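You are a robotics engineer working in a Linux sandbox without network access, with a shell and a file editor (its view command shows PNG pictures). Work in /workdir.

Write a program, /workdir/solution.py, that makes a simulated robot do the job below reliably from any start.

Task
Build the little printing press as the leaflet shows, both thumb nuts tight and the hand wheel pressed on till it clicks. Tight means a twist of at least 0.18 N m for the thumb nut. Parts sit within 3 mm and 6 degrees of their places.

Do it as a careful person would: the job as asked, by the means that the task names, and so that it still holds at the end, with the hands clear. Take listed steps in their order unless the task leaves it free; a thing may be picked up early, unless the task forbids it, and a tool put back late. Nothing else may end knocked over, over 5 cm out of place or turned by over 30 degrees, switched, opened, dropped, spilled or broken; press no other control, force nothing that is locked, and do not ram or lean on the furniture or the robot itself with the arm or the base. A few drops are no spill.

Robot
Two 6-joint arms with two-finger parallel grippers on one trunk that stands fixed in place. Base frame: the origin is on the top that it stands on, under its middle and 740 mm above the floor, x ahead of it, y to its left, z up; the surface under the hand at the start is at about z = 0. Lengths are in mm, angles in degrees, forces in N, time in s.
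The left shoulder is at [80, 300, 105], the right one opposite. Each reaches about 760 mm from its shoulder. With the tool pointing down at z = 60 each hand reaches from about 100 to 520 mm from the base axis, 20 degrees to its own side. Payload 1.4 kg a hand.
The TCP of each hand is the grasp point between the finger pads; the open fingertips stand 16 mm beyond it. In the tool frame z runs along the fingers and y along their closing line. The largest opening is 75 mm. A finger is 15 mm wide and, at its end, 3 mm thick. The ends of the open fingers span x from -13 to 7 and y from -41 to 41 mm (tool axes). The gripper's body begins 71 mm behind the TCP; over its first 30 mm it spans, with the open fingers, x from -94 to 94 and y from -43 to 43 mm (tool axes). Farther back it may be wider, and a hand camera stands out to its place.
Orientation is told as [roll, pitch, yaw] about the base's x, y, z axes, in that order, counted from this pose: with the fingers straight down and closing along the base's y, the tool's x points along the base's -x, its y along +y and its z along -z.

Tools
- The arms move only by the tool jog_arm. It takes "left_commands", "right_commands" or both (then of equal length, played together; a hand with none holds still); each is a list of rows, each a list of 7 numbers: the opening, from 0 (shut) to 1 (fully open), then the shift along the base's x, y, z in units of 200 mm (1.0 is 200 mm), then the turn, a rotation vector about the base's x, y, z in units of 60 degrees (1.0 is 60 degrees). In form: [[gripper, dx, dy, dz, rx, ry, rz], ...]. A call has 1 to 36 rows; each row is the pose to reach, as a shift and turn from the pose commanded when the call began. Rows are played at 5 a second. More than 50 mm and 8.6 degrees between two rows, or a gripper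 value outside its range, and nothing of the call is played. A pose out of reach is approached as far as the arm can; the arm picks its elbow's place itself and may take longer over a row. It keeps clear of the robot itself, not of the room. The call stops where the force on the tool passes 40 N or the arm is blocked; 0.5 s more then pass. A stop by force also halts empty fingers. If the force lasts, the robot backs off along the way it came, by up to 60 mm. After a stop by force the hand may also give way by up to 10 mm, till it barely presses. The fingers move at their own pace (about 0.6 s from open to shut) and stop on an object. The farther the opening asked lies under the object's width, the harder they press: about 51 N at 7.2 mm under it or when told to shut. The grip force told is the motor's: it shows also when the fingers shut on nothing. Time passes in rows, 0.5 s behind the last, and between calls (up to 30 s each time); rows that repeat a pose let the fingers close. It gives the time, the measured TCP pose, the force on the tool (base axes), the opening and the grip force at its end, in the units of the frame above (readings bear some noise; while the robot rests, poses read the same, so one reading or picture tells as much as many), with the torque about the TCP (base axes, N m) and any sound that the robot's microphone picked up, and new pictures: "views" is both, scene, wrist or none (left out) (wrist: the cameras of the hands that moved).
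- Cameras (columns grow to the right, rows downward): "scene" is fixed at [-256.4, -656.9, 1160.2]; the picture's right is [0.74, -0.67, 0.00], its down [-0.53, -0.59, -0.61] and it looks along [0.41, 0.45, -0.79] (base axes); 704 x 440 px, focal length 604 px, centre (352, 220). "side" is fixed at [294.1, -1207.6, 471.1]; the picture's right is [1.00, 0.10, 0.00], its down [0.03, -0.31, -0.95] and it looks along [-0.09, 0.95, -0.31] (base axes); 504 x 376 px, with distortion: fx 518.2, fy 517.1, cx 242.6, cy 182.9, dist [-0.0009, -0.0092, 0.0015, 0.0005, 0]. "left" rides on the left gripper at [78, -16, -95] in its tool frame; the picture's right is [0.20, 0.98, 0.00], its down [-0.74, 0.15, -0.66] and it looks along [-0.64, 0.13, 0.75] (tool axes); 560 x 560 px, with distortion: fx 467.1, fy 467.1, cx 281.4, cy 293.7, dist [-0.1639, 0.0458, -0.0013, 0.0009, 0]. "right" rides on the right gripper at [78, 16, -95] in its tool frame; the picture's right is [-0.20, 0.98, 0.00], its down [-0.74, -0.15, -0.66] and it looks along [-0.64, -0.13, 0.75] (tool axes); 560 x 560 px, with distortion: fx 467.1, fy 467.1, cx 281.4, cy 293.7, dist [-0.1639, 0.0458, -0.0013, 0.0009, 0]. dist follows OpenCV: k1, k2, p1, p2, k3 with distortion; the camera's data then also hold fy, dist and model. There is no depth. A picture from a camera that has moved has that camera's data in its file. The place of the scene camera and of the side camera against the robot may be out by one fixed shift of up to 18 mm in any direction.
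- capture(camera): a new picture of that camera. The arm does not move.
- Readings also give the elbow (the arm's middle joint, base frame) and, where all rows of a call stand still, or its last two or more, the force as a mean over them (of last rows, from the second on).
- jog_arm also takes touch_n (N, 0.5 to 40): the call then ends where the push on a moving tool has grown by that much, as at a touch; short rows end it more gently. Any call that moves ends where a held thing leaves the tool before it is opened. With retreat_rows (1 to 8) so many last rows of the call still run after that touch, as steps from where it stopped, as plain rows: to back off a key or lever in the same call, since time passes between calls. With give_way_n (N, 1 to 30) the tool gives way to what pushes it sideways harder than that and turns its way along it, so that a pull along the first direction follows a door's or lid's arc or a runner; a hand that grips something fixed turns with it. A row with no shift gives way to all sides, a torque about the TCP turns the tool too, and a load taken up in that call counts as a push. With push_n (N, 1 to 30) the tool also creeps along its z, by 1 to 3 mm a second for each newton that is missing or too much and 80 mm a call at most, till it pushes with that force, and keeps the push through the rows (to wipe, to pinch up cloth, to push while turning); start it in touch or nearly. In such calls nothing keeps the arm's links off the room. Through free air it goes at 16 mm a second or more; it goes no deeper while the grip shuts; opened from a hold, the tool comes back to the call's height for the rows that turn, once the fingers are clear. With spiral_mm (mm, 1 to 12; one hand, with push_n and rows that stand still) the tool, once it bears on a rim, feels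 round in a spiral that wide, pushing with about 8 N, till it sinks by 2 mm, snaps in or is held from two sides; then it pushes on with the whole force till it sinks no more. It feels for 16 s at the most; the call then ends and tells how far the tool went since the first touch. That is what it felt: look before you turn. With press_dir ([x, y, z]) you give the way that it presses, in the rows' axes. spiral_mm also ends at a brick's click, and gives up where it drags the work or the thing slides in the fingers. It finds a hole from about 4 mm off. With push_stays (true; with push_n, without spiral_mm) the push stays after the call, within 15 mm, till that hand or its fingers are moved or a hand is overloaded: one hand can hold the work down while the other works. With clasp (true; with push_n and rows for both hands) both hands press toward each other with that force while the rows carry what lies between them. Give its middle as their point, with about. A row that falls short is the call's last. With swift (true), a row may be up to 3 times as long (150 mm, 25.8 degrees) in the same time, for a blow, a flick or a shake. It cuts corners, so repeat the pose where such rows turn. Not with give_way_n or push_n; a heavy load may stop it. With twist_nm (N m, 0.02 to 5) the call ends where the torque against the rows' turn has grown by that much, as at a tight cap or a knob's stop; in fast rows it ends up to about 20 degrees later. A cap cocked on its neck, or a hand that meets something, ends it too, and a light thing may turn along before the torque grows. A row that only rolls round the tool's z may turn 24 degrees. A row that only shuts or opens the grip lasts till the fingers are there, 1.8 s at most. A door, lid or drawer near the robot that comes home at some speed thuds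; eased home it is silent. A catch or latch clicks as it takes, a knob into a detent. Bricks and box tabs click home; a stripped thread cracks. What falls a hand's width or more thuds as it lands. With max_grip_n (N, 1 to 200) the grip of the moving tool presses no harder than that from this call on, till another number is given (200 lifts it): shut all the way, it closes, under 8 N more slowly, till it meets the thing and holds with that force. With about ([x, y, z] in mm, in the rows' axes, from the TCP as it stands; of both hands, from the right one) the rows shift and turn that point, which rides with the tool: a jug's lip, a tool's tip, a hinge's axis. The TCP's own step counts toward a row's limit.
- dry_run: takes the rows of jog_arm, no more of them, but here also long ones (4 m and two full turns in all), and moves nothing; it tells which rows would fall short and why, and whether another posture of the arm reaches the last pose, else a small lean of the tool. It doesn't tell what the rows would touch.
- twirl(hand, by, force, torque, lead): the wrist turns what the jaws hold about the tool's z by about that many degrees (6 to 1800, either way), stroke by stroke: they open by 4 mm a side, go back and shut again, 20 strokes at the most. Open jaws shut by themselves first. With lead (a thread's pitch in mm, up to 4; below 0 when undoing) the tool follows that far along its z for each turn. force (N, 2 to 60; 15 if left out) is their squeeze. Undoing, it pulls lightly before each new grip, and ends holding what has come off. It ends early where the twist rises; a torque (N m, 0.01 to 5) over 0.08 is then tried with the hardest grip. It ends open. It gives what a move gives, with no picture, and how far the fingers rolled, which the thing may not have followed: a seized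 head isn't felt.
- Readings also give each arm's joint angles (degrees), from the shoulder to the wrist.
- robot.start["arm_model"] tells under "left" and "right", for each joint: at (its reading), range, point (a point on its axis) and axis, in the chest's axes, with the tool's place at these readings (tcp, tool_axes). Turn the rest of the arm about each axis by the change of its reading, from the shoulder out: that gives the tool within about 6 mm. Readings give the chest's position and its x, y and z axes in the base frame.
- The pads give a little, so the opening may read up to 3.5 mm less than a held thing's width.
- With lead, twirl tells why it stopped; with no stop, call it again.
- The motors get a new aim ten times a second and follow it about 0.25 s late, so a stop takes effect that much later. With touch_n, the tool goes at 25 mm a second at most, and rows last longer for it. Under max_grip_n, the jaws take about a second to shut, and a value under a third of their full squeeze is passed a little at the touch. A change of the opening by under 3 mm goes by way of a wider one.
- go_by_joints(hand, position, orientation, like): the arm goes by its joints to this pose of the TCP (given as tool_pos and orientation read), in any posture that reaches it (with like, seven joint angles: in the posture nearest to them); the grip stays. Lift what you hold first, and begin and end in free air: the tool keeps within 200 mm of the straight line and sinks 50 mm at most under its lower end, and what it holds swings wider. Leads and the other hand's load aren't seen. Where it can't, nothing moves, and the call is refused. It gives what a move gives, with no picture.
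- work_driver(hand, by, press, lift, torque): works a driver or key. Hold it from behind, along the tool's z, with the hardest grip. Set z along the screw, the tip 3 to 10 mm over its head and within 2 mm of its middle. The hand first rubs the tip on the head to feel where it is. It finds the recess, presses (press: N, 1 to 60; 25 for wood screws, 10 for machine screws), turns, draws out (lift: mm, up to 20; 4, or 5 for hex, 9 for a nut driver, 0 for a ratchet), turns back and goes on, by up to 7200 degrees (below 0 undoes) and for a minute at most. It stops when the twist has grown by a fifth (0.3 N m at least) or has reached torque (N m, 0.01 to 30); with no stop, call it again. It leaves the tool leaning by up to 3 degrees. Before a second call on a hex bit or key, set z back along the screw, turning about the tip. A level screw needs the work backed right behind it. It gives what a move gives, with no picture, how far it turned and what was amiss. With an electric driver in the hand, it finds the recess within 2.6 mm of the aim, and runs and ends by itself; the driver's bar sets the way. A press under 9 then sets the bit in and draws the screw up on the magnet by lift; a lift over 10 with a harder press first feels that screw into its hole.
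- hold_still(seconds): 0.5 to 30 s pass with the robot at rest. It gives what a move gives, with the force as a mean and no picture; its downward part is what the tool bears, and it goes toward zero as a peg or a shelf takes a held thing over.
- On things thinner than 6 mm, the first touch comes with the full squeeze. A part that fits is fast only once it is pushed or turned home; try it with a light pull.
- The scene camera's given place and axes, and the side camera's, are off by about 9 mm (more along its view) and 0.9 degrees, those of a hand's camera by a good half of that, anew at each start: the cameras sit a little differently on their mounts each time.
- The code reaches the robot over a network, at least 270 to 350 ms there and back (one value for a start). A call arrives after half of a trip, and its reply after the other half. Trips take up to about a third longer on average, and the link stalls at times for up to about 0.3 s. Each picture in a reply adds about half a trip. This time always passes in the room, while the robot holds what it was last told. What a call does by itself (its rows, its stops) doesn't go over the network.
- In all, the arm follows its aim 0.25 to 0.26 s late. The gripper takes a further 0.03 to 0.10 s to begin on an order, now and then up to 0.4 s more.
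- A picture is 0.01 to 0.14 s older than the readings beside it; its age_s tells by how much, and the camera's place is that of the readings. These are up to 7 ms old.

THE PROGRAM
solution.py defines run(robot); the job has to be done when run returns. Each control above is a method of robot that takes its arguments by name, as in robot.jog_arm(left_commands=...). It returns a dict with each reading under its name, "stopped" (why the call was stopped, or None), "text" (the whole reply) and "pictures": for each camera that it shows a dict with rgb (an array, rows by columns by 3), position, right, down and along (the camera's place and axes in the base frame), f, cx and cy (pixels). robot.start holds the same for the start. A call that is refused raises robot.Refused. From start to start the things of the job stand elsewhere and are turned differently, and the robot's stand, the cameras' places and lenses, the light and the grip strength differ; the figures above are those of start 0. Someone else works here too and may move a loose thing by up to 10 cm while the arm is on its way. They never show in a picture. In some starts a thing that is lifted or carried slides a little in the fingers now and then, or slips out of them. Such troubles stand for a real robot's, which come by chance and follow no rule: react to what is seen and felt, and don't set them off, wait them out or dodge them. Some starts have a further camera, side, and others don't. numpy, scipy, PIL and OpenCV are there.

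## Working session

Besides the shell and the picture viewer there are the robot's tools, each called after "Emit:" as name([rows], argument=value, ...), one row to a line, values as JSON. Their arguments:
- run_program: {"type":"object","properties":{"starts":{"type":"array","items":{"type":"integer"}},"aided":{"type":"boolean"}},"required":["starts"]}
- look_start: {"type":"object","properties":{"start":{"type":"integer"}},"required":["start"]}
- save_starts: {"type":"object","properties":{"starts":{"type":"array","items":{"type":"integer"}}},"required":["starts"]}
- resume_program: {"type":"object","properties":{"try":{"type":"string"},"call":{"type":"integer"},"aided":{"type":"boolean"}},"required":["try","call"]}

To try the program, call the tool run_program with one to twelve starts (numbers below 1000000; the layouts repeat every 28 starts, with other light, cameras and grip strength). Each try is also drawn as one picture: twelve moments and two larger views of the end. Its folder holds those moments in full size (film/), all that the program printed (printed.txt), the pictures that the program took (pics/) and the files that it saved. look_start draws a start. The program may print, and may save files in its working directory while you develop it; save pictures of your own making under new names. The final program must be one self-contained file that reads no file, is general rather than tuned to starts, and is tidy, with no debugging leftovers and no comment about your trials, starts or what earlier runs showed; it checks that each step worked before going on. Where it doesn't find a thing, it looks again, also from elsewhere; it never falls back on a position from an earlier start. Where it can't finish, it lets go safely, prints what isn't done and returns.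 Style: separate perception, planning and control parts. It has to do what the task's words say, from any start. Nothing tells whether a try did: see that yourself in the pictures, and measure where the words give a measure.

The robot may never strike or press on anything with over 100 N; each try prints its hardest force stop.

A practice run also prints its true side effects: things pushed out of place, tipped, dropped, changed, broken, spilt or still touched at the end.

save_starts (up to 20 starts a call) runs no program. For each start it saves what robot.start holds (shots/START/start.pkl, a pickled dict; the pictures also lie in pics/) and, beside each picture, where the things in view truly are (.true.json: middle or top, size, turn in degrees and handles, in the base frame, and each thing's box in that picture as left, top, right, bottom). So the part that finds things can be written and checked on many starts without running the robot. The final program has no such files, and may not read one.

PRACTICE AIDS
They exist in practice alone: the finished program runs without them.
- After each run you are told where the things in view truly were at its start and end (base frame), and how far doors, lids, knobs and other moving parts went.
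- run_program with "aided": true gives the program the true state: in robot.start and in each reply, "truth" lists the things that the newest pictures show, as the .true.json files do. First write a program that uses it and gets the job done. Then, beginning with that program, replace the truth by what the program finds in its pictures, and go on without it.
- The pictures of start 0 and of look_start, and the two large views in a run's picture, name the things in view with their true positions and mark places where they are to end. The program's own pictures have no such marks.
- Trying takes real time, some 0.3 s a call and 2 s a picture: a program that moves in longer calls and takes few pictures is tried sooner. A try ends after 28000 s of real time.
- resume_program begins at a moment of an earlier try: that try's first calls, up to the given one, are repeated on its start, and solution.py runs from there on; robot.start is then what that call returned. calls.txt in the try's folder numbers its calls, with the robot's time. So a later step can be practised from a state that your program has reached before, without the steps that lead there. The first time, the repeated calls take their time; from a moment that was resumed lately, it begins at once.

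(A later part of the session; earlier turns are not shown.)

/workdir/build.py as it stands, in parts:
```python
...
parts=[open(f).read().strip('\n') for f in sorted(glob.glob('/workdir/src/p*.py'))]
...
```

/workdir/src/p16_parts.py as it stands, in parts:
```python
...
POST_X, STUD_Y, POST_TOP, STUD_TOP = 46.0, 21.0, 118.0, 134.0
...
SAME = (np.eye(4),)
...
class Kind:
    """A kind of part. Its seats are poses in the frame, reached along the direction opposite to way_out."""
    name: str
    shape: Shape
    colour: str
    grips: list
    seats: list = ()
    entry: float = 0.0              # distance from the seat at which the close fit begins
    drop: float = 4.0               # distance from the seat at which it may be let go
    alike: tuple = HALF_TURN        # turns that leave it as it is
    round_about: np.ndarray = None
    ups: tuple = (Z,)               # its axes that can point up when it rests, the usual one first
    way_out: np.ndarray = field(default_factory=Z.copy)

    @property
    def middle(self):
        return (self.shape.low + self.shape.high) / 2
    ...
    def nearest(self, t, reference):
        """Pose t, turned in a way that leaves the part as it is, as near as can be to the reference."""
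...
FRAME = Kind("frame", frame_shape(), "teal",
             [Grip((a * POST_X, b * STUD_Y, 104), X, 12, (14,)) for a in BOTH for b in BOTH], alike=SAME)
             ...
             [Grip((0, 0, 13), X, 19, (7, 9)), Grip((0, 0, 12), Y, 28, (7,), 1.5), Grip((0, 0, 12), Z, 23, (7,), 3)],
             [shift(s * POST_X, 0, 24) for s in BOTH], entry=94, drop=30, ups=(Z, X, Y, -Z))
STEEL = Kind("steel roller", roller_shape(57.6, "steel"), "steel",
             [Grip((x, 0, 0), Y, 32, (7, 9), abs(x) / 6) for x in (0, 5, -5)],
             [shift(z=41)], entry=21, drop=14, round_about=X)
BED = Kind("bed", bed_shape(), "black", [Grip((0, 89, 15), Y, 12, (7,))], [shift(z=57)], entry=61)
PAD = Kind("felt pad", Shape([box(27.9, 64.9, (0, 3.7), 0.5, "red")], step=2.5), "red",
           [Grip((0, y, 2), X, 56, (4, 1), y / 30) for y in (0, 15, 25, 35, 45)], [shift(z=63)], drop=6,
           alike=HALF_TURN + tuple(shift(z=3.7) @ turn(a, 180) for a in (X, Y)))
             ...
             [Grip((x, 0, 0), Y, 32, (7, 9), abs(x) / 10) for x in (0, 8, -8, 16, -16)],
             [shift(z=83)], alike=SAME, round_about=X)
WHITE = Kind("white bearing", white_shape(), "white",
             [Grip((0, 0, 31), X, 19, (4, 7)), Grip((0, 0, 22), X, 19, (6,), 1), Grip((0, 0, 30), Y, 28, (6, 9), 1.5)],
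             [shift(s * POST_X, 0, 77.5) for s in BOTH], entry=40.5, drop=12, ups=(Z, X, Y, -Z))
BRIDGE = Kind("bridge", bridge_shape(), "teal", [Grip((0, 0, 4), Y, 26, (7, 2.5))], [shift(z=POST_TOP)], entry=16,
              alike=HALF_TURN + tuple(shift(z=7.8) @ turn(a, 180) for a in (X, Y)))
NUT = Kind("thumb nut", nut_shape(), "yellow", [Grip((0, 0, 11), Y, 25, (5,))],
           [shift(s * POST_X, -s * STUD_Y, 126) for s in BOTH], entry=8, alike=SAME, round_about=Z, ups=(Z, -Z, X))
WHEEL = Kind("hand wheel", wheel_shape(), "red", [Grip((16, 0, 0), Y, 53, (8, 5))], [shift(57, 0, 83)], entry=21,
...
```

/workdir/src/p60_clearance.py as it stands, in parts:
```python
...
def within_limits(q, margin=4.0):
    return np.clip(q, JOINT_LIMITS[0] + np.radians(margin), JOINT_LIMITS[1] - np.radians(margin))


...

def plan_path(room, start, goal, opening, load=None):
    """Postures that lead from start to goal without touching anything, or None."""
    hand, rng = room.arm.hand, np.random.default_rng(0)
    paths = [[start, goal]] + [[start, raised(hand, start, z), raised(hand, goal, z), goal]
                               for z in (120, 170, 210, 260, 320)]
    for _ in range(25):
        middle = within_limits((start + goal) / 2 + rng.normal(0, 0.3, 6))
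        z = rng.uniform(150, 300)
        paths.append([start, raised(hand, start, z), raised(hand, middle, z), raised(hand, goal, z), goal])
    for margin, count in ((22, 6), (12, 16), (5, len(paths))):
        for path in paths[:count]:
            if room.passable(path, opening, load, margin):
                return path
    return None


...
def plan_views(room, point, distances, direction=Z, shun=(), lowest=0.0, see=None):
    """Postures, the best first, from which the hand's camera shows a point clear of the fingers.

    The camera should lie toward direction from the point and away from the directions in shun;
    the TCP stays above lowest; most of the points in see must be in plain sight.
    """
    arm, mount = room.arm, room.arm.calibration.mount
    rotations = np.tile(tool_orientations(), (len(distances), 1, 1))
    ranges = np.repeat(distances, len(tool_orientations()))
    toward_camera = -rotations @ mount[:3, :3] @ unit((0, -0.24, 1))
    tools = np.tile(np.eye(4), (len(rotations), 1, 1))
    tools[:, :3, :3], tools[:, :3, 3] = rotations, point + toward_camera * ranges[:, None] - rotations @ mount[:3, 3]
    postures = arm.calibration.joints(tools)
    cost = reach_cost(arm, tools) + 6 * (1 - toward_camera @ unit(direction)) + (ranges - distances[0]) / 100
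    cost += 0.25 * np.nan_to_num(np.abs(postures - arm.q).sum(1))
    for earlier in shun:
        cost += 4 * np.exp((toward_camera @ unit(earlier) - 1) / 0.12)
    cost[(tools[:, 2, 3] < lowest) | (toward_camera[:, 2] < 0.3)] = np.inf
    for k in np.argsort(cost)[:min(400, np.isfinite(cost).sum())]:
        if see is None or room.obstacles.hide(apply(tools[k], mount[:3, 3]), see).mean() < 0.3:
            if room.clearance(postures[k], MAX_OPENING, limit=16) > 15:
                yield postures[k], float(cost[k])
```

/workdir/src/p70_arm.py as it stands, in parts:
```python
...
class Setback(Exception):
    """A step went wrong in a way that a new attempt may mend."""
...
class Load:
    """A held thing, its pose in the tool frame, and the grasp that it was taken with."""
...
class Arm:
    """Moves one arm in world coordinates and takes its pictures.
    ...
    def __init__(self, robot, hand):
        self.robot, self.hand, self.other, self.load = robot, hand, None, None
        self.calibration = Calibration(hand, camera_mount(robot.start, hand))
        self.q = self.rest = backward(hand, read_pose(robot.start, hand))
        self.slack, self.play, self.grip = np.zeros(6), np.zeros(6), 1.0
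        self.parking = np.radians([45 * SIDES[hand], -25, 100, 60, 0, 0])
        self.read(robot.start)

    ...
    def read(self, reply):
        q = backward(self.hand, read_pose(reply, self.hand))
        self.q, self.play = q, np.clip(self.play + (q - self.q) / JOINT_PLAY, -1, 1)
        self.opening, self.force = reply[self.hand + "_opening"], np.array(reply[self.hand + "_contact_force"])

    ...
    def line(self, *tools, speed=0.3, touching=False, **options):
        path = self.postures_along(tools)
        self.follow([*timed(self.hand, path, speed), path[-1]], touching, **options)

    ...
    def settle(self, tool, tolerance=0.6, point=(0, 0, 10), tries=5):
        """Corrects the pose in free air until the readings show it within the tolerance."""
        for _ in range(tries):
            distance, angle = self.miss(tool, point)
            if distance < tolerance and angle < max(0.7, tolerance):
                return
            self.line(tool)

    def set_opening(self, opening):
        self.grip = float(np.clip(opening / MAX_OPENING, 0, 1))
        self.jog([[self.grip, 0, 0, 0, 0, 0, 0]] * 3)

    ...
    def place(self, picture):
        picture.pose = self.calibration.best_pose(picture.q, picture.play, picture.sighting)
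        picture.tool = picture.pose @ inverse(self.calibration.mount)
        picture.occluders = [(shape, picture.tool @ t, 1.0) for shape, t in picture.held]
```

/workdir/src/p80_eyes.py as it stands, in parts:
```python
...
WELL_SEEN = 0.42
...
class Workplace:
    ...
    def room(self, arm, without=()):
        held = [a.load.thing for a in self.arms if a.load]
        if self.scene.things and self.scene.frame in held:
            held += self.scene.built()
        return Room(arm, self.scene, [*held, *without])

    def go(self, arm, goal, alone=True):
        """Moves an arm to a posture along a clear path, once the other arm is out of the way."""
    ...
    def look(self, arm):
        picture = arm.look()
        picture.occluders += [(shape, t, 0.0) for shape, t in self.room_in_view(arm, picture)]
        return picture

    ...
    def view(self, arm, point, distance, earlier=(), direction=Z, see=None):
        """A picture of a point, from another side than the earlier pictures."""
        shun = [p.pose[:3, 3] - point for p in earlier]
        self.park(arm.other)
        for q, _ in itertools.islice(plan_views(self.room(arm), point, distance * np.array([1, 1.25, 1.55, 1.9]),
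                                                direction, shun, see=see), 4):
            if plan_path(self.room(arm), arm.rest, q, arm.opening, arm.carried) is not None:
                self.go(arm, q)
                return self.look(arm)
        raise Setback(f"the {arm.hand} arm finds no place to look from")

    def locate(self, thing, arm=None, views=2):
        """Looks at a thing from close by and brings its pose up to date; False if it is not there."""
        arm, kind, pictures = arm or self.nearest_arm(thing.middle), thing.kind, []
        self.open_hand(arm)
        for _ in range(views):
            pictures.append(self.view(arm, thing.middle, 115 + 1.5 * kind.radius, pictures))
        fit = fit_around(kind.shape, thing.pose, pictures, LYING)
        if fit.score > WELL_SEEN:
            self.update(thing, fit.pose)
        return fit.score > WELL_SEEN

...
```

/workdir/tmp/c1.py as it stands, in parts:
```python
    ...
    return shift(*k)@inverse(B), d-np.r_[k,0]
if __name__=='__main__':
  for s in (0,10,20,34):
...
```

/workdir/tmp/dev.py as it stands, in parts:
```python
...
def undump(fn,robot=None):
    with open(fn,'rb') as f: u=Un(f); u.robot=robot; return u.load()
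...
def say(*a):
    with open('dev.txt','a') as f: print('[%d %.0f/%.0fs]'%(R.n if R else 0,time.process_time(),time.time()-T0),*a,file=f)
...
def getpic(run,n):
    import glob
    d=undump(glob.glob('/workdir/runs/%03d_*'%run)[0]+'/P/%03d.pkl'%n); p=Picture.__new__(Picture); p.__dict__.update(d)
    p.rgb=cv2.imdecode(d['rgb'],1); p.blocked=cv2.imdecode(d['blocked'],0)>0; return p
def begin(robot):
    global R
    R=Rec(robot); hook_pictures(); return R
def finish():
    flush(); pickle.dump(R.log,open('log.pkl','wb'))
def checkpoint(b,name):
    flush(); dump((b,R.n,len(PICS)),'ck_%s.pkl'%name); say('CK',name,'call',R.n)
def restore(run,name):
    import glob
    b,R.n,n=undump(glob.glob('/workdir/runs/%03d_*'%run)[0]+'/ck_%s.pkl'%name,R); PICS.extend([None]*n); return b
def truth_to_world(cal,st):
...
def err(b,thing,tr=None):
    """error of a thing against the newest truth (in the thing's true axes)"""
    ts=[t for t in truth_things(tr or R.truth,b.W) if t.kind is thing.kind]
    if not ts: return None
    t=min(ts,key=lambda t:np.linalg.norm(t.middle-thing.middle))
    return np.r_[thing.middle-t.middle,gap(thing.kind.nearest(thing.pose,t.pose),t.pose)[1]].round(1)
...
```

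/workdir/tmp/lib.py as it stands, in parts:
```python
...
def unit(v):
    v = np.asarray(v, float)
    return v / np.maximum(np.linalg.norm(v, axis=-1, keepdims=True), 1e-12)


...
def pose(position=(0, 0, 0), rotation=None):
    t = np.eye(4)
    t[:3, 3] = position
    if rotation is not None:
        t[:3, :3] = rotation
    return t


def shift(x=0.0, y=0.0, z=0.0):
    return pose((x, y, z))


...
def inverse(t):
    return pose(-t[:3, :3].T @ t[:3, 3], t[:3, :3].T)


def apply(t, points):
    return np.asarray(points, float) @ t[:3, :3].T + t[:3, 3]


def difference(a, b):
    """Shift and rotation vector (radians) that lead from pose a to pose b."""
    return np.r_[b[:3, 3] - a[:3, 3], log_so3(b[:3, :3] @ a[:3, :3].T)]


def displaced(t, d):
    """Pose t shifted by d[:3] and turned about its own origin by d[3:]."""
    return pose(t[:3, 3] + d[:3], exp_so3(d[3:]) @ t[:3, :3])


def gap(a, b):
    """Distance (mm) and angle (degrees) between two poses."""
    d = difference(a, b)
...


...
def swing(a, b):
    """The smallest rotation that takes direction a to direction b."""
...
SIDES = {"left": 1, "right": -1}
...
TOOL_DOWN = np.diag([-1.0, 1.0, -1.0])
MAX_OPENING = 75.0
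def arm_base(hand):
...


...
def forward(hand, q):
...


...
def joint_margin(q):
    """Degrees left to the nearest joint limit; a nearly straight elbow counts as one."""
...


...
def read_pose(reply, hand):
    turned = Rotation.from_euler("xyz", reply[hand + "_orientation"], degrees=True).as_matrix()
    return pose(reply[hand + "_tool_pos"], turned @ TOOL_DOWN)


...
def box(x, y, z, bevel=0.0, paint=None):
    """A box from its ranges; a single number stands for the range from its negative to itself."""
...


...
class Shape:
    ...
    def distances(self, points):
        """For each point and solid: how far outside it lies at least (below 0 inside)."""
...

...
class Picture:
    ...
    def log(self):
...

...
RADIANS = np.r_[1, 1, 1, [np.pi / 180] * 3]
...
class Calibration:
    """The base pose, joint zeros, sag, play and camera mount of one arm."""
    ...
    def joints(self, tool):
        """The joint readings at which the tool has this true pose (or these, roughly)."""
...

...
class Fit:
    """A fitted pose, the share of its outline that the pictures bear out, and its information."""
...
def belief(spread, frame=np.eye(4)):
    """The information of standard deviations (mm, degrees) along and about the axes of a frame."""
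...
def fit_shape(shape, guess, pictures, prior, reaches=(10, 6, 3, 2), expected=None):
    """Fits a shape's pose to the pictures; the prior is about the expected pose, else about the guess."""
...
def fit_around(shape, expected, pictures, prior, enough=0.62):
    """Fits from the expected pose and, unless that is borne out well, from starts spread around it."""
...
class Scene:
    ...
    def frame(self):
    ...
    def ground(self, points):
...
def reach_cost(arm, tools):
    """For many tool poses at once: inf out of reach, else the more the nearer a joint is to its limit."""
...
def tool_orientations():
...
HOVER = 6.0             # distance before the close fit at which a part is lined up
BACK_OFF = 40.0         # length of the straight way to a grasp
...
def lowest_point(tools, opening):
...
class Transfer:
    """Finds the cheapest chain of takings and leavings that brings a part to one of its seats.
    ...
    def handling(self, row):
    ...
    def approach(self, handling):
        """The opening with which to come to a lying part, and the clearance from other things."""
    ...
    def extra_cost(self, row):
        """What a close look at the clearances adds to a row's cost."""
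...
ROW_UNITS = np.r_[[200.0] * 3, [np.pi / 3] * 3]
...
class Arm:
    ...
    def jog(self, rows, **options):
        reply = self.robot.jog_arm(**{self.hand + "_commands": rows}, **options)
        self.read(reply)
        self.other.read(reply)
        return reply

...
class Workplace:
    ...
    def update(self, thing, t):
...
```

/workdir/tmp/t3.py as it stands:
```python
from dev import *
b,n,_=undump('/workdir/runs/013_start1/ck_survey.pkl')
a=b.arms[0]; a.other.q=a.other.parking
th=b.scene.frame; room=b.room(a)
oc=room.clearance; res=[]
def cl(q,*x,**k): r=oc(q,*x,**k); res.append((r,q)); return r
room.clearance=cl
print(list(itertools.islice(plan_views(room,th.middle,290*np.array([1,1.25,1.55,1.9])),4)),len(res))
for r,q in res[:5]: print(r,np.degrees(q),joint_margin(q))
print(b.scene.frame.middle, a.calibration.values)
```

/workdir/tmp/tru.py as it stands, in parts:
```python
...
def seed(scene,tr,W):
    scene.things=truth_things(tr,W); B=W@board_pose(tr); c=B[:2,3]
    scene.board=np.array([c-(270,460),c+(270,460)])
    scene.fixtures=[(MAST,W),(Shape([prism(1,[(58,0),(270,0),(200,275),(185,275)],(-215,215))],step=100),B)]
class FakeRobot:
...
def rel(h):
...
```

```bash
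cd /workdir/tmp; cat >> t3.py <<'EOF'
mount=a.calibration.mount; rot=tool_orientations(); tc=-rot@mount[:3,:3]@unit((0,-.24,1))
for d in (150,200,250,290,360):
    tools=np.tile(np.eye(4),(len(rot),1,1)); tools[:,:3,:3]=rot; tools[:,:3,3]=th.middle+tc*d-rot@mount[:3,3]
    q=a.calibration.joints(tools); m=joint_margin(q); k=np.argmax(m); print(d,(m>2.5).sum(),np.isfinite(reach_cost(a,tools)).sum(),np.degrees(q[k]),tools[k,:3,3],tc[k])
EOF
python3 t3.py
```

```text
[] 0
[237.03 120.58  72.85] [ 21.73 -11.24   0.49  -0.16  -1.17  -1.63  -0.     0.42   0.01  -2.2   -0.79   1.6    0.     0.04   0.04   0.2    0.31   0.    -0.1   -0.03  -0.03  -0.03  -0.03  -0.01   2.59   2.13   1.64   0.
  -0.01  -0.07]
150 565 565 [-63.57 -35.18 138.53  46.71 -19.16  -1.24] [219.51 126.28 106.61] [-0.7   0.57  0.43]
200 346 326 [-31.36 -48.87 137.2   59.59  17.43  19.99] [201.81 172.24 128.23] [-0.53  0.74  0.42]
250 63 49 [-16.1  -53.4  131.22  75.03  25.41   3.9 ] [163.8  193.59 155.2 ] [-0.68  0.56  0.49]
290 0 0 [-32.12 -35.57 109.76  85.92  12.03 -97.72] [184.37 128.15 236.08] [-0.35 -0.09  0.93]
360 0 0 [ -42.4   -29.94   89.66   98.83    8.1  -107.34] [160.03 121.9  301.41] [-0.35 -0.09  0.93]
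```

```bash
cd /workdir && python3 - <<'EOF'
p='/workdir/src/p16_parts.py'; s=open(p).read()
s=s.replace('''    entry: float = 0.0              # distance from the seat at which the close fit begins
''','''    entry: float = 0.0              # distance from the seat at which it first has to be in line
    close_fit: float = None         # distance from the seat at which the close fit begins
''')
s=s.replace("entry=94, drop=30","entry=94, close_fit=94, drop=30").replace("entry=21, drop=14","entry=82, close_fit=21, drop=14")
s=s.replace("[shift(z=57)], entry=61)","[shift(z=57)], entry=61, close_fit=61)").replace("[shift(z=63)], drop=6","[shift(z=63)], entry=55, drop=6")
s=s.replace("[shift(z=83)], alike=SAME","[shift(z=83)], entry=40, alike=SAME").replace("entry=40.5, drop=12","entry=40.5, close_fit=40.5, drop=12")
s=s.replace("[shift(z=POST_TOP)], entry=16,","[shift(z=POST_TOP)], entry=16, close_fit=16,").replace("entry=8, alike=SAME","entry=8, close_fit=8, alike=SAME").replace("entry=21,\n             alike=SAME","entry=21, close_fit=21,\n             alike=SAME")
open(p,'w').write(s)
p='/workdir/src/p60_clearance.py'; s=open(p).read()
s=s.replace("(ranges - distances[0]) / 100","2.5 * np.abs(np.log(ranges / distances[0]))")
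s=s.replace('''def plan_path(room''','''def within_reach(arm, tool):
    """The posture for a tool pose; the tool leans outward about its TCP if the wrist demands it."""
    axis = unit(np.cross(tool[:3, 3] - arm_base(arm.hand), Z))
    leans = [displaced(tool, np.r_[0, 0, 0, np.radians(lean) * axis]) for lean in range(0, 30, 2)]
    postures = [arm.calibration.joints(t) for t in leans]
    return next((q for q in postures if joint_margin(q) > 2), within_limits(postures[0], 1.0))


def plan_path(room''')
s=s.replace('''    hand, rng = room.arm.hand, np.random.default_rng(0)
''','''    if np.isnan(goal).any():
        return None
    hand, rng = room.arm.hand, np.random.default_rng(0)
''')
open(p,'w').write(s)
p='/workdir/src/p80_eyes.py'; s=open(p).read()
s=s.replace("distance * np.array([1, 1.25, 1.55, 1.9])","distance * np.array([1, 0.85, 0.7, 1.25, 1.6])").replace("115 + 1.5 * kind.radius","120 + 1.2 * kind.radius")
open(p,'w').write(s)
p='/workdir/src/p70_arm.py'; s=open(p).read()
s=s.replace("[45 * SIDES[hand], -25, 100, 60, 0, 0]","[20 * SIDES[hand], -35, 105, 70, 0, 0]")
open(p,'w').write(s)
p='/workdir/tmp/tru.py'; s=open(p).read()
s=s.replace("(-215,215))],step=100),B)]","(-215,215)),box((-700,400),(570,700),(0,800)),box((275,400),900,(0,800))],step=1000),B)]")
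open(p,'w').write(s)
EOF
cat > src/p85_hands.py <<'EOF'
# =============================================================================
# CONTROL: taking, leaving and fitting parts
# =============================================================================

IN_HAND = (1.5, 0.4, 1.0, 0.7, 3.0, 0.7)
PRESS = 7.0             # how far the aim passes a touch; the soft arm then presses with a few newtons


def note(*words):
    pass


class Search:
    """Where to try next for an opening that was missed; each miss makes the places around it less likely."""

    def __init__(self, way_out, doubt=0.9, window=0.55):
        steps = np.arange(-3, 3.01, 0.15)
        across = swing(Z, way_out)[:, :2].T
        self.places, self.window = np.array(list(itertools.product(steps, steps))) @ across, window
        self.chance = np.exp(-0.5 * (self.places ** 2).sum(1) / doubt ** 2)

    def hits(self, aims):
        return np.exp(-(np.linalg.norm(self.places - aims[..., None, :], axis=-1) / self.window) ** 3)

    def next(self):
        return self.places[np.argmax(self.hits(self.places) @ self.chance)]

    def missed(self, aim):
        self.chance *= 1 - 0.85 * self.hits(aim)


class Hands(Workplace):
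    """Single handlings of parts. Each is checked; a failed one raises Setback."""

    def as_read(self, arm, picture, t):
        """A pose seen in a picture that was just taken, as the arm's readings have it."""
        return arm.tool @ inverse(picture.tool) @ t

    def take(self, thing, handling, opening):
        arm, kind, grasp = handling.arm, thing.kind, handling.grasp
        self.go(arm, within_reach(arm, handling.tool @ shift(z=-BACK_OFF)))
        arm.set_opening(opening)
        picture = self.look(arm)
        fit = fit_shape(kind.shape, handling.part, [picture], belief((1.2, 1.2, 0.4, 0.7, 0.7, 2)))
        note("pregrasp", fit.score, fit.support, difference(handling.part, fit.pose) / RADIANS)
        if fit.support > 30 and fit.score < WELL_SEEN:
            raise Setback(f"the {kind.name} is no longer where it was")
        tool = self.as_read(arm, picture, kind.nearest(fit.pose, handling.part)) @ grasp.tool
        for back, tolerance in ((18, 1.0), (0, 0.7)):
            arm.line(tool @ shift(z=-back))
            arm.settle(tool @ shift(z=-back), tolerance, tries=3)
        arm.set_opening(0)
        note("closed", arm.opening, grasp.width, difference(tool, arm.tool) / RADIANS)
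        if abs(arm.opening - grasp.width + 1) > 4.5:
            self.let_go(arm, opening)
            raise Setback(f"the fingers did not close on the {kind.name}")
        arm.load = Load(thing, inverse(grasp.tool), grasp, arm.opening)
        self.lift(arm, 45)
        self.see_load(arm, self.look(arm))

    def lift(self, arm, height):
        steps = [shift(z=z) @ arm.aim for z in (min(height, 15), height)]
        arm.line(*[arm.calibration.tool(within_reach(arm, t)) for t in steps], speed=0.2)

    def see_load(self, arm, picture):
        """Measures how the held part sits in the fingers."""
        load = arm.load
        kind, expected = load.thing.kind, picture.tool @ load.pose
        prior = belief(IN_HAND, picture.tool)
        fit = fit_around(kind.shape, expected, [picture], prior)
        note("in hand", fit.score, fit.support, difference(load.pose, inverse(picture.tool) @ fit.pose) / RADIANS, arm.opening)
        if abs(arm.opening - load.width) > 3 or (fit.support > 30 and fit.score < 0.3):
            raise Setback(f"the {kind.name} is not held as it should be")
        load.pose = inverse(picture.tool) @ kind.nearest(fit.pose, expected)

    def let_go(self, arm, opening, way=None, distance=BACK_OFF):
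        """Opens the fingers and draws them back, along the tool unless a way is given."""
        if arm.load:
            arm.load.thing.pose = arm.tool @ arm.load.pose
        arm.load = None
        arm.line(arm.tool, touching=True)
        arm.set_opening(opening)
        arm.rest = arm.q
        way = -arm.tool[:3, 2] if way is None else way
        steps = [pose(way * d) @ arm.tool for d in np.linspace(0, distance, 4)[1:]]
        arm.line(*[arm.calibration.tool(within_reach(arm, t)) for t in steps])

    def leave(self, handling):
        """Sets the held part down at a free place."""
        arm, load = handling.arm, handling.arm.load
        self.go(arm, within_reach(arm, shift(z=BACK_OFF) @ handling.tool))
        self.see_load(arm, self.look(arm))
        tool = handling.part @ inverse(load.pose)
        tool = shift(z=max(0.0, self.scene.ground(tool[:3, 3]) + 0.5 - lowest_point(tool, load.width))) @ tool
        arm.line(shift(z=5) @ tool)
        arm.settle(shift(z=5) @ tool, 1.0, tries=2)
        arm.line(shift(z=-2) @ tool, speed=0.1, touching=True)
        self.let_go(arm, min(load.grasp.width + 14, MAX_OPENING))


class Fitting:
    """Brings a held part to its seat, steering by the frame as the hand's own camera sees it."""

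    def __init__(self, hands, handling):
        self.hands, self.arm, self.load = hands, handling.arm, handling.arm.load
        self.kind, self.frame = self.load.thing.kind, hands.scene.frame.pose
        self.seat = inverse(self.frame) @ handling.part

    @property
    def pivot(self):
        return apply(self.load.pose, self.kind.middle)

    def tool_at(self, height, aside=0.0):
        return self.frame @ pose(height * self.kind.way_out + aside) @ self.seat @ inverse(self.load.pose)

    def position(self):
        """The part's distance from its seat, and its offset across the way there."""
        part = inverse(self.frame) @ self.arm.tool @ self.load.pose
        offset = apply(part, self.kind.middle) - apply(self.seat, self.kind.middle)
        height = float(offset @ self.kind.way_out)
        return height, offset - height * self.kind.way_out

    def hover(self, height, aside=0.0, tolerance=0.6):
        self.arm.line(self.tool_at(height, aside), speed=0.25)
        self.arm.settle(self.tool_at(height, aside), tolerance, self.pivot)

    def sight(self):
        hands, arm = self.hands, self.arm
        picture = hands.look(arm)
        hands.see_load(arm, picture)
        fit = fit_around(FRAME.shape, hands.scene.frame.pose, [picture], belief((1, 1, 0.5, 0.15, 0.15, 0.5)), 0.45)
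        note("frame", fit.score, fit.support, difference(hands.scene.frame.pose, fit.pose) / RADIANS)
        if fit.support > 60 and fit.score < 0.3:
            raise Setback("the frame is no longer where it was")
        self.frame = hands.as_read(arm, picture, fit.pose)

    def line_up(self):
        kind, arm = self.kind, self.arm
        self.hands.go(arm, within_reach(arm, self.tool_at(kind.entry + 32)))
        self.sight()
        for height in sorted({kind.entry, kind.close_fit or kind.entry}, reverse=True):
            self.hover(height + HOVER)
            self.sight()
        self.hover(height + HOVER)

    def enter(self, tries=25):
        """Taps around the expected place until the part sinks into its close fit."""
        search, level = Search(self.kind.way_out), self.kind.close_fit
        for _ in range(tries):
            aside = search.next()
            self.hover(level + 2, aside, 0.4)
            self.arm.line(self.tool_at(level - PRESS, aside), speed=0.1, touching=True)
            height, offset = self.position()
            note("tap", aside, offset, height - level)
            if height < level - 3:
                return offset
            search.missed(offset)
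        raise Setback(f"the {self.kind.name} does not go in")
EOF
python3 build.py
cat >> tmp/dev.py <<'EOF'
lib.note=lambda *a: say(' ',*[round(x,2) if isinstance(x,float) else x for x in a])
EOF
cat > solution.py <<'EOF'
import sys; sys.path.insert(0,'/workdir/tmp')
from dev import *
def sag(b,a,tag):
    r=R_.hold_still(seconds=1); say(tag,'force',r[a.hand+'_contact_force'],r[a.hand+'_moment'],'open',r[a.hand+'_opening'],r[a.hand+'_grasp_force'],'tool',a.tool[:3,3],[ (t['name'],t['centre'],t['yaw'],t.get('tilt')) for t in R_.truth if t['name'] in('press frame','press bed','steel roller')])
def run(robot):
    global R_
    R=R_=begin(robot)
    try:
        b=restore(13,'survey'); b.__class__=Hands; seed(b.scene,pickle.load(open('/workdir/tmp/T.pkl','rb'))[1],b.W)
        for a in b.arms: a.parking=Arm(R,a.hand).parking
        a=b.arms[0]
        for kind in (STEEL,BED,FRAME):
            th=[t for t in b.scene.things if t.kind is kind][0]
            ok=b.locate(th,a,views=3 if th.kind is FRAME else 2); say(th.kind.name,ok,err(b,th))
            tr=Transfer(b.arms,b.scene,th,[])
            rows=[r for r in range(len(tr.rows['hold'])) if tr.handling(r).arm is a]; rows.sort(key=lambda r:tr.rows['take'][r]); 
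            row=min(rows[:30],key=lambda r:tr.rows['take'][r]+tr.extra_cost(r)); h=tr.handling(row); say(rel(h))
            ol=b.lift
            def lift(arm,height):
                sag(b,a,'closed'); z=a.tool[2,3]; b.__class__.lift(b,arm,height); say('rose',a.tool[2,3]-z); sag(b,a,'lifted')
            b.lift=lift
            try: b.take(th,h,tr.approach(h)[0])
            except Setback as e: say(e)
            del b.lift
            sag(b,a,'held')
            tool=h.tool
            a.line(shift(z=5)@tool); a.settle(shift(z=5)@tool,1); a.line(shift(z=-3)@tool,speed=.1,touching=True)
            b.let_go(a,tr.approach(h)[0]); checkpoint(b,kind.name.split()[0])
    except Exception: say(traceback.format_exc())
    finish()
EOF
```

```text
(no output)
```

Emit:
resume_program(try="013_start1", call=43, aided=true)

```text
start 1: the program ran to its end; ended at 83 s after 0 calls; force stops 0; side effects: none; picture: runs/014_start1/film.png
truly, at the start (base frame, mm): press frame middle [211.0, 137.0, 73.0], turned 179.0 degrees; brass lower bearing middle [334.0, 54.0, 18.0], turned 138.0 degrees; white upper bearing middle [224.0, -132.0, 26.0], turned -158.0 degrees; brass lower bearing middle [483.0, 34.0, 18.0], turned -68.0 degrees; white upper bearing middle [550.0, -228.0, 26.0], turned 146.0 degrees; steel roller middle [266.0, 316.0, 22.0], turned -179.0 degrees; black rubber roller middle [277.0, -94.0, 22.0], turned -179.0 degrees; press bed middle [355.0, 529.0, 23.0], turned -143.0 degrees; red felt pad middle [413.0, 374.0, 16.0], turned -89.0 degrees; teal top bridge middle [458.0, -215.0, 18.0], turned -89.0 degrees; thumb nut middle [401.0, 157.0, 14.0], turned -176.0 degrees; thumb nut middle [500.0, -13.0, 14.0], turned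 94.0 degrees; red hand wheel middle [335.0, -264.0, 33.0], turned 1.0 degrees; grey work board middle [459.0, 121.0, 7.0], turned -89.0 degrees; yellow t-shirt middle [351.0, -539.0, 33.0]; leaflet middle [618.0, 125.0, 139.0], turned -89.0 degrees
truly, at the end (base frame, mm): press frame middle [211.0, 137.0, 73.0], turned 179.0 degrees; brass lower bearing middle [334.0, 54.0, 18.0], turned 138.0 degrees; white upper bearing middle [224.0, -132.0, 26.0], turned -158.0 degrees; brass lower bearing middle [483.0, 34.0, 18.0], turned -68.0 degrees; white upper bearing middle [550.0, -228.0, 26.0], turned 146.0 degrees; steel roller middle [266.0, 316.0, 22.0], turned -179.0 degrees; black rubber roller middle [277.0, -94.0, 22.0], turned -179.0 degrees; press bed middle [355.0, 529.0, 23.0], turned -143.0 degrees; red felt pad middle [413.0, 374.0, 16.0], turned -89.0 degrees; teal top bridge middle [458.0, -215.0, 18.0], turned -89.0 degrees; thumb nut middle [401.0, 157.0, 14.0], turned -176.0 degrees; thumb nut middle [500.0, -13.0, 14.0], turned 94.0 degrees; red hand wheel middle [335.0, -264.0, 33.0], turned 1.0 degrees; yellow t-shirt middle [351.0, -539.0, 33.0]
```

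```bash
cd /workdir && cat runs/014_start1/dev.txt; cat runs/014_start1/printed.txt | tail
```

```text
[43 1/34s] Traceback (most recent call last):
  File "solution.py", line 10, in run
    for a in b.arms: a.parking=Arm(R,a.hand).parking
                               ~~~^^^^^^^^^^
  File "/workdir/tmp/lib.py", line 1494, in __init__
    self.calibration = Calibration(hand, camera_mount(robot.start, hand))
                                         ~~~~~~~~~~~~^^^^^^^^^^^^^^^^^^^
  File "/workdir/tmp/lib.py", line 187, in camera_mount
    return inverse(read_pose(start, hand)) @ Picture(start["pictures"][hand]).pose
                                                     ~~~~~~~~~~~~~~~~~^^^^^^
KeyError: 'left'
```

```bash
cd /workdir && sed -i 's/a.parking=Arm(R,a.hand).parking/a.parking=np.radians([20 * SIDES[a.hand], -35, 105, 70, 0, 0])/' solution.py && cat > tmp/mock.py <<'EOF'
"""Offline smoke test of solution.py: a kinematic robot with blank pictures. usage: mock.py run ckname"""
import sys,os,glob; sys.path.insert(0,'/workdir/tmp'); sys.path.insert(0,'/workdir')
from dev import *
import dev
class Mock:
    class Refused(Exception): pass
    def __init__(s,run,ck):
        d=glob.glob('/workdir/runs/%03d_*'%run)[0]; s.n=int(d.split('start')[-1])
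        b,n,_=undump(d+'/ck_%s.pkl'%ck); s.p={a.hand:forward(a.hand,a.q) for a in b.arms}; s.o={a.hand:a.opening for a in b.arms}
        s.st=pickle.load(open(f'/workdir/shots/{s.n%28}/start.pkl','rb')); s.truth=pickle.load(open('/workdir/tmp/T.pkl','rb'))[s.n%28]; s.start=dict(s.st,truth=s.truth)
    def reply(s):
        r=dict(stopped=None,text='',truth=s.truth)
        for h,t in s.p.items():
            r.update({h+'_tool_pos':t[:3,3].tolist(),h+'_orientation':Rotation.from_matrix(t[:3,:3]@TOOL_DOWN).as_euler('xyz',degrees=True).tolist(),h+'_opening':s.o[h],h+'_contact_force':[0,0,0],h+'_moment':[0,0,0],h+'_grasp_force':0})
        return r
    def jog_arm(s,**k):
        for h in SIDES:
            if h+'_commands' in k:
                rows=np.array(k[h+'_commands']); assert len(rows)<=36
                P=[s.p[h]]+[displaced(s.p[h],r[1:]*ROW_UNITS) for r in rows]
                assert all(gap(a,b)[0]<=50 and gap(a,b)[1]<=8.6 for a,b in zip(P,P[1:])),[gap(a,b) for a,b in zip(P,P[1:])]
                s.p[h]=P[-1]; s.o[h]=rows[-1,0]*75
        return s.reply()
    def capture(s,camera): return dict(pictures={camera:s.st['pictures'][camera]})
    def __getattr__(s,n): return lambda **k:s.reply()
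if __name__=='__main__':
    m=Mock(int(sys.argv[1]),sys.argv[2]); d=f'/tmp/mock_start{m.n}'; os.makedirs(d,exist_ok=True); os.chdir(d); open('dev.txt','w')
    def fake_fit(shape,guess,pictures,prior,*a,**k): return Fit(guess,.8,100,prior)
    lib.fit_shape=fake_fit; Calibration.sight=lambda *a:None
    so=Arm.set_opening
    def set_opening(s,o):
        so(s,o)
        if o==0: s.opening=m.o[s.hand]=sys._getframe(1).f_locals['grasp'].width if 'grasp' in sys._getframe(1).f_locals else 0
    Arm.set_opening=set_opening
    jog=m.jog_arm
    def jog2(**k):
        o=dict(m.o); jog(**k)
        for h in SIDES:
            if m.o[h]==0: m.o[h]=o[h]
        return m.reply()
    m.jog_arm=jog2
    import solution; solution.run(m); print(open('dev.txt').read()[-int(sys.argv[3]) if len(sys.argv)>3 else -1500:])
EOF
python3 tmp/mock.py 13 survey
```

```text
.0, 0), ('steel roller', [266.0, 316.0, 22.0], -179.0, 90), ('press bed', [355.0, 529.0, 23.0], -143.0, 7)]
[97 7/6s]   in hand 0.8 100 [-0.  0. -0. -0.  0. -0.] 12
[98 7/6s] held force [0, 0, 0] [0, 0, 0] open 12 0 tool [439.77 437.03  84.78] [('press frame', [211.0, 137.0, 73.0], 179.0, 0), ('steel roller', [266.0, 316.0, 22.0], -179.0, 90), ('press bed', [355.0, 529.0, 23.0], -143.0, 7)]
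[108 7/6s] CK bed call 108
[115 9/8s] frame True [0. 0. 0. 0.]
[115 11/10s] l tcp[190. 103. 112.] lean15 w12 q[-57. -16. 120.  65.  10.  30.] g[ 46.  19. 106.]
[118 12/11s]   pregrasp 0.8 100 [0. 0. 0. 0. 0. 0.]
[121 12/11s]   closed 12 12 [ 0.37  0.4   0.21  0.01 -0.06  0.1 ]
[122 12/11s] closed force [0, 0, 0] [0, 0, 0] open 12 0 tool [190.75 103.12 111.8 ] [('press frame', [211.0, 137.0, 73.0], 179.0, 0), ('steel roller', [266.0, 316.0, 22.0], -179.0, 90), ('press bed', [355.0, 529.0, 23.0], -143.0, 7)]
[123 12/11s] rose 47.374657402349925
[124 12/11s] lifted force [0, 0, 0] [0, 0, 0] open 12 0 tool [190.83 103.07 159.18] [('press frame', [211.0, 137.0, 73.0], 179.0, 0), ('steel roller', [266.0, 316.0, 22.0], -179.0, 90), ('press bed', [355.0, 529.0, 23.0], -143.0, 7)]
[125 12/11s]   in hand 0.8 100 [ 0.  0. -0. -0. -0. -0.] 12
[126 12/11s] held force [0, 0, 0] [0, 0, 0] open 12 0 tool [190.83 103.07 159.18] [('press frame', [211.0, 137.0, 73.0], 179.0, 0), ('steel roller', [266.0, 316.0, 22.0], -179.0, 90), ('press bed', [355.0, 529.0, 23.0], -143.0, 7)]
[136 12/11s] CK frame call 136
```

Emit:
resume_program(try="013_start1", call=43, aided=true)

```text
start 1: the program ran to its end; ended at 243 s after 79 calls; force stops 0; side effects: none; picture: runs/015_start1/film.png
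truly, at the start (base frame, mm): press frame middle [211.0, 137.0, 73.0], turned 179.0 degrees; brass lower bearing middle [334.0, 54.0, 18.0], turned 138.0 degrees; white upper bearing middle [224.0, -132.0, 26.0], turned -158.0 degrees; brass lower bearing middle [483.0, 34.0, 18.0], turned -68.0 degrees; white upper bearing middle [550.0, -228.0, 26.0], turned 146.0 degrees; steel roller middle [266.0, 316.0, 22.0], turned -179.0 degrees; black rubber roller middle [277.0, -94.0, 22.0], turned -179.0 degrees; press bed middle [355.0, 529.0, 23.0], turned -143.0 degrees; red felt pad middle [413.0, 374.0, 16.0], turned -89.0 degrees; teal top bridge middle [458.0, -215.0, 18.0], turned -89.0 degrees; thumb nut middle [401.0, 157.0, 14.0], turned -176.0 degrees; thumb nut middle [500.0, -13.0, 14.0], turned 94.0 degrees; red hand wheel middle [335.0, -264.0, 33.0], turned 1.0 degrees; grey work board middle [459.0, 121.0, 7.0], turned -89.0 degrees; yellow t-shirt middle [351.0, -539.0, 33.0]; leaflet middle [618.0, 125.0, 139.0], turned -89.0 degrees
truly, at the end (base frame, mm): press frame middle [207.0, 141.0, 73.0], turned 180.0 degrees; brass lower bearing middle [334.0, 54.0, 18.0], turned 138.0 degrees; white upper bearing middle [224.0, -132.0, 26.0], turned -158.0 degrees; brass lower bearing middle [483.0, 34.0, 18.0], turned -68.0 degrees; white upper bearing middle [550.0, -228.0, 26.0], turned 146.0 degrees; steel roller middle [266.0, 315.0, 22.0], turned -179.0 degrees; black rubber roller middle [277.0, -94.0, 22.0], turned -179.0 degrees; press bed middle [349.0, 529.0, 23.0], turned -141.0 degrees; red felt pad middle [413.0, 374.0, 16.0], turned -89.0 degrees; teal top bridge middle [458.0, -215.0, 18.0], turned -89.0 degrees; thumb nut middle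 [402.0, 157.0, 14.0], turned -176.0 degrees; thumb nut middle [500.0, -14.0, 14.0], turned 94.0 degrees; red hand wheel middle [335.0, -264.0, 33.0], turned 1.0 degrees; yellow t-shirt middle [351.0, -539.0, 33.0]; grey work board middle [460.0, 121.0, 7.0], turned -89.0 degrees; leaflet middle [618.0, 125.0, 139.0], turned -89.0 degrees
```

```bash
cd /workdir && cut -c1-330 runs/015_start1/dev.txt
```

```text
[48 3/10s] steel roller True [ 1.7  2.  -0.7  0.4]
[48 4/12s] l tcp[297. 299.  30.] lean0 w32 q[ 16.  -6. 133.  56.   1. -77.] g[ 1.  0. -9.]
[51 5/16s]   pregrasp 0.68 212 [ 0.01  0.32  0.15  0.48  0.02 -0.07]
[54 5/19s]   closed 31.2 32 [ 0.09  0.   -1.44  0.   -0.07  0.05]
[55 5/22s] closed force [-0.5, -0.4, 1.1] [0.07, -0.02, 0.04] open 31.2 54.3 tool [296.38 299.75  28.93] [('press frame', [211.0, 137.0, 73.0], 179.0, 0), ('steel roller', [266.0, 316.0, 22.0], -179.0, 90), ('press bed', [355.0, 529.0, 23.0], -143.0, 7)]
[56 5/24s] rose 42.38856483132221
[57 5/25s] lifted force [0.1, 0.6, -4.1] [-0.07, -0.01, -0.01] open 31.2 54.0 tool [295.4  298.45  71.32] [('press frame', [211.0, 137.0, 73.0], 179.0, 0), ('steel roller', [265.0, 315.0, 65.0], -177.0, 90), ('press bed', [355.0, 529.0, 23.0], -143.0, 7)]
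[58 5/27s]   in hand 0.58 166 [-0.22 -0.12 -2.24 -0.25 -0.84  0.14] 31.2
[59 5/28s] held force [-0.4, 1.0, -3.4] [-0.05, -0.04, -0.02] open 31.2 54.6 tool [295.65 298.39  71.1 ] [('press frame', [211.0, 137.0, 73.0], 179.0, 0), ('steel roller', [265.0, 315.0, 65.0], -177.0, 90), ('press bed', [355.0, 529.0, 23.0], -143.0, 7)]
[66 5/36s] CK steel call 66
[72 7/46s] bed True [ 4.5  2.6 -3.8  4.9]
[72 7/46s] l tcp[444. 441.  35.] lean4 w12 q[ 26.  35.  78.  65.   2. -14.] g[ 2. 89. 24.]
[75 7/51s]   pregrasp 0.63 243 [ 1.41  1.54 -0.21 -2.07 -0.07 -0.38]
[80 8/56s]   closed 12.1 12 [-0.22  0.37 -0.29  0.12 -0.21  0.33]
[81 8/58s] closed force [0.6, 0.1, 3.3] [0.29, 0.49, -0.12] open 12.0 54.0 tool [445.1  443.72  37.71] [('press frame', [211.0, 137.0, 73.0], 179.0, 0), ('steel roller', [266.0, 315.0, 22.0], -179.0, 90), ('press bed', [353.0, 529.0, 25.0], -142.0, 1)]
[82 8/60s] rose 38.19958698045775
[83 8/61s] lifted force [-0.4, 0.5, -3.9] [-0.12, -0.14, 0.02] open 11.8 53.6 tool [446.92 442.83  75.91] [('press frame', [211.0, 137.0, 73.0], 179.0, 0), ('steel roller', [266.0, 315.0, 22.0], -179.0, 90), ('press bed', [355.0, 528.0, 57.0], -142.0, 4)]
[84 8/62s]   in hand 0.67 153 [ 1.67  0.47  1.4  -0.45 -3.55 -0.3 ] 11.8
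[85 8/64s] held force [-0.3, -0.3, -3.3] [-0.09, -0.08, 0.01] open 11.8 53.3 tool [447.02 442.73  75.63] [('press frame', [211.0, 137.0, 73.0], 179.0, 0), ('steel roller', [266.0, 315.0, 22.0], -179.0, 90), ('press bed', [356.0, 528.0, 57.0], -142.0, 4)]
[91 8/72s] CK bed call 91
[98 10/83s] frame True [0.1 2.9 0.1 0.4]
[98 11/85s] l tcp[190. 106. 112.] lean15 w12 q[-57. -16. 121.  65.  10.  31.] g[ 46.  19. 106.]
[101 12/91s]   pregrasp 0.79 574 [ 0.48 -0.14 -0.71 -0.03 -0.06 -0.05]
[107 12/96s]   closed 11.9 12 [ 0.28  0.58 -0.95  0.11 -0.2  -0.01]
[108 12/99s] closed force [1.3, -0.9, 2.1] [0.06, 0.16, -0.07] open 11.9 54.0 tool [190.29 106.82 110.82] [('press frame', [211.0, 137.0, 73.0], 179.0, 0), ('steel roller', [266.0, 315.0, 22.0], -179.0, 90), ('press bed', [348.0, 529.0, 23.0], -141.0, 7)]
[109 12/102s] rose 19.763447560304144
[110 12/104s] lifted force [-0.9, 2.4, -22.2] [-0.16, 0.79, 0.04] open 12.0 54.2 tool [177.69 113.56 130.58] [('press frame', [193.0, 142.0, 85.0], 179.0, 8), ('steel roller', [266.0, 315.0, 22.0], -179.0, 90), ('press bed', [348.0, 529.0, 23.0], -141.0, 7)]
[111 12/106s]   in hand 0.31 443 [-1.62 -0.9  -0.84 -0.16  1.98  1.13] 12.0
[112 12/109s] held force [-0.9, 2.1, -22.0] [-0.15, 0.81, 0.05] open 12.0 53.8 tool [177.69 113.56 130.58] [('press frame', [193.0, 142.0, 85.0], 179.0, 8), ('steel roller', [266.0, 315.0, 22.0], -179.0, 90), ('press bed', [348.0, 529.0, 23.0], -141.0, 7)]
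[122 13/126s] CK frame call 122
```

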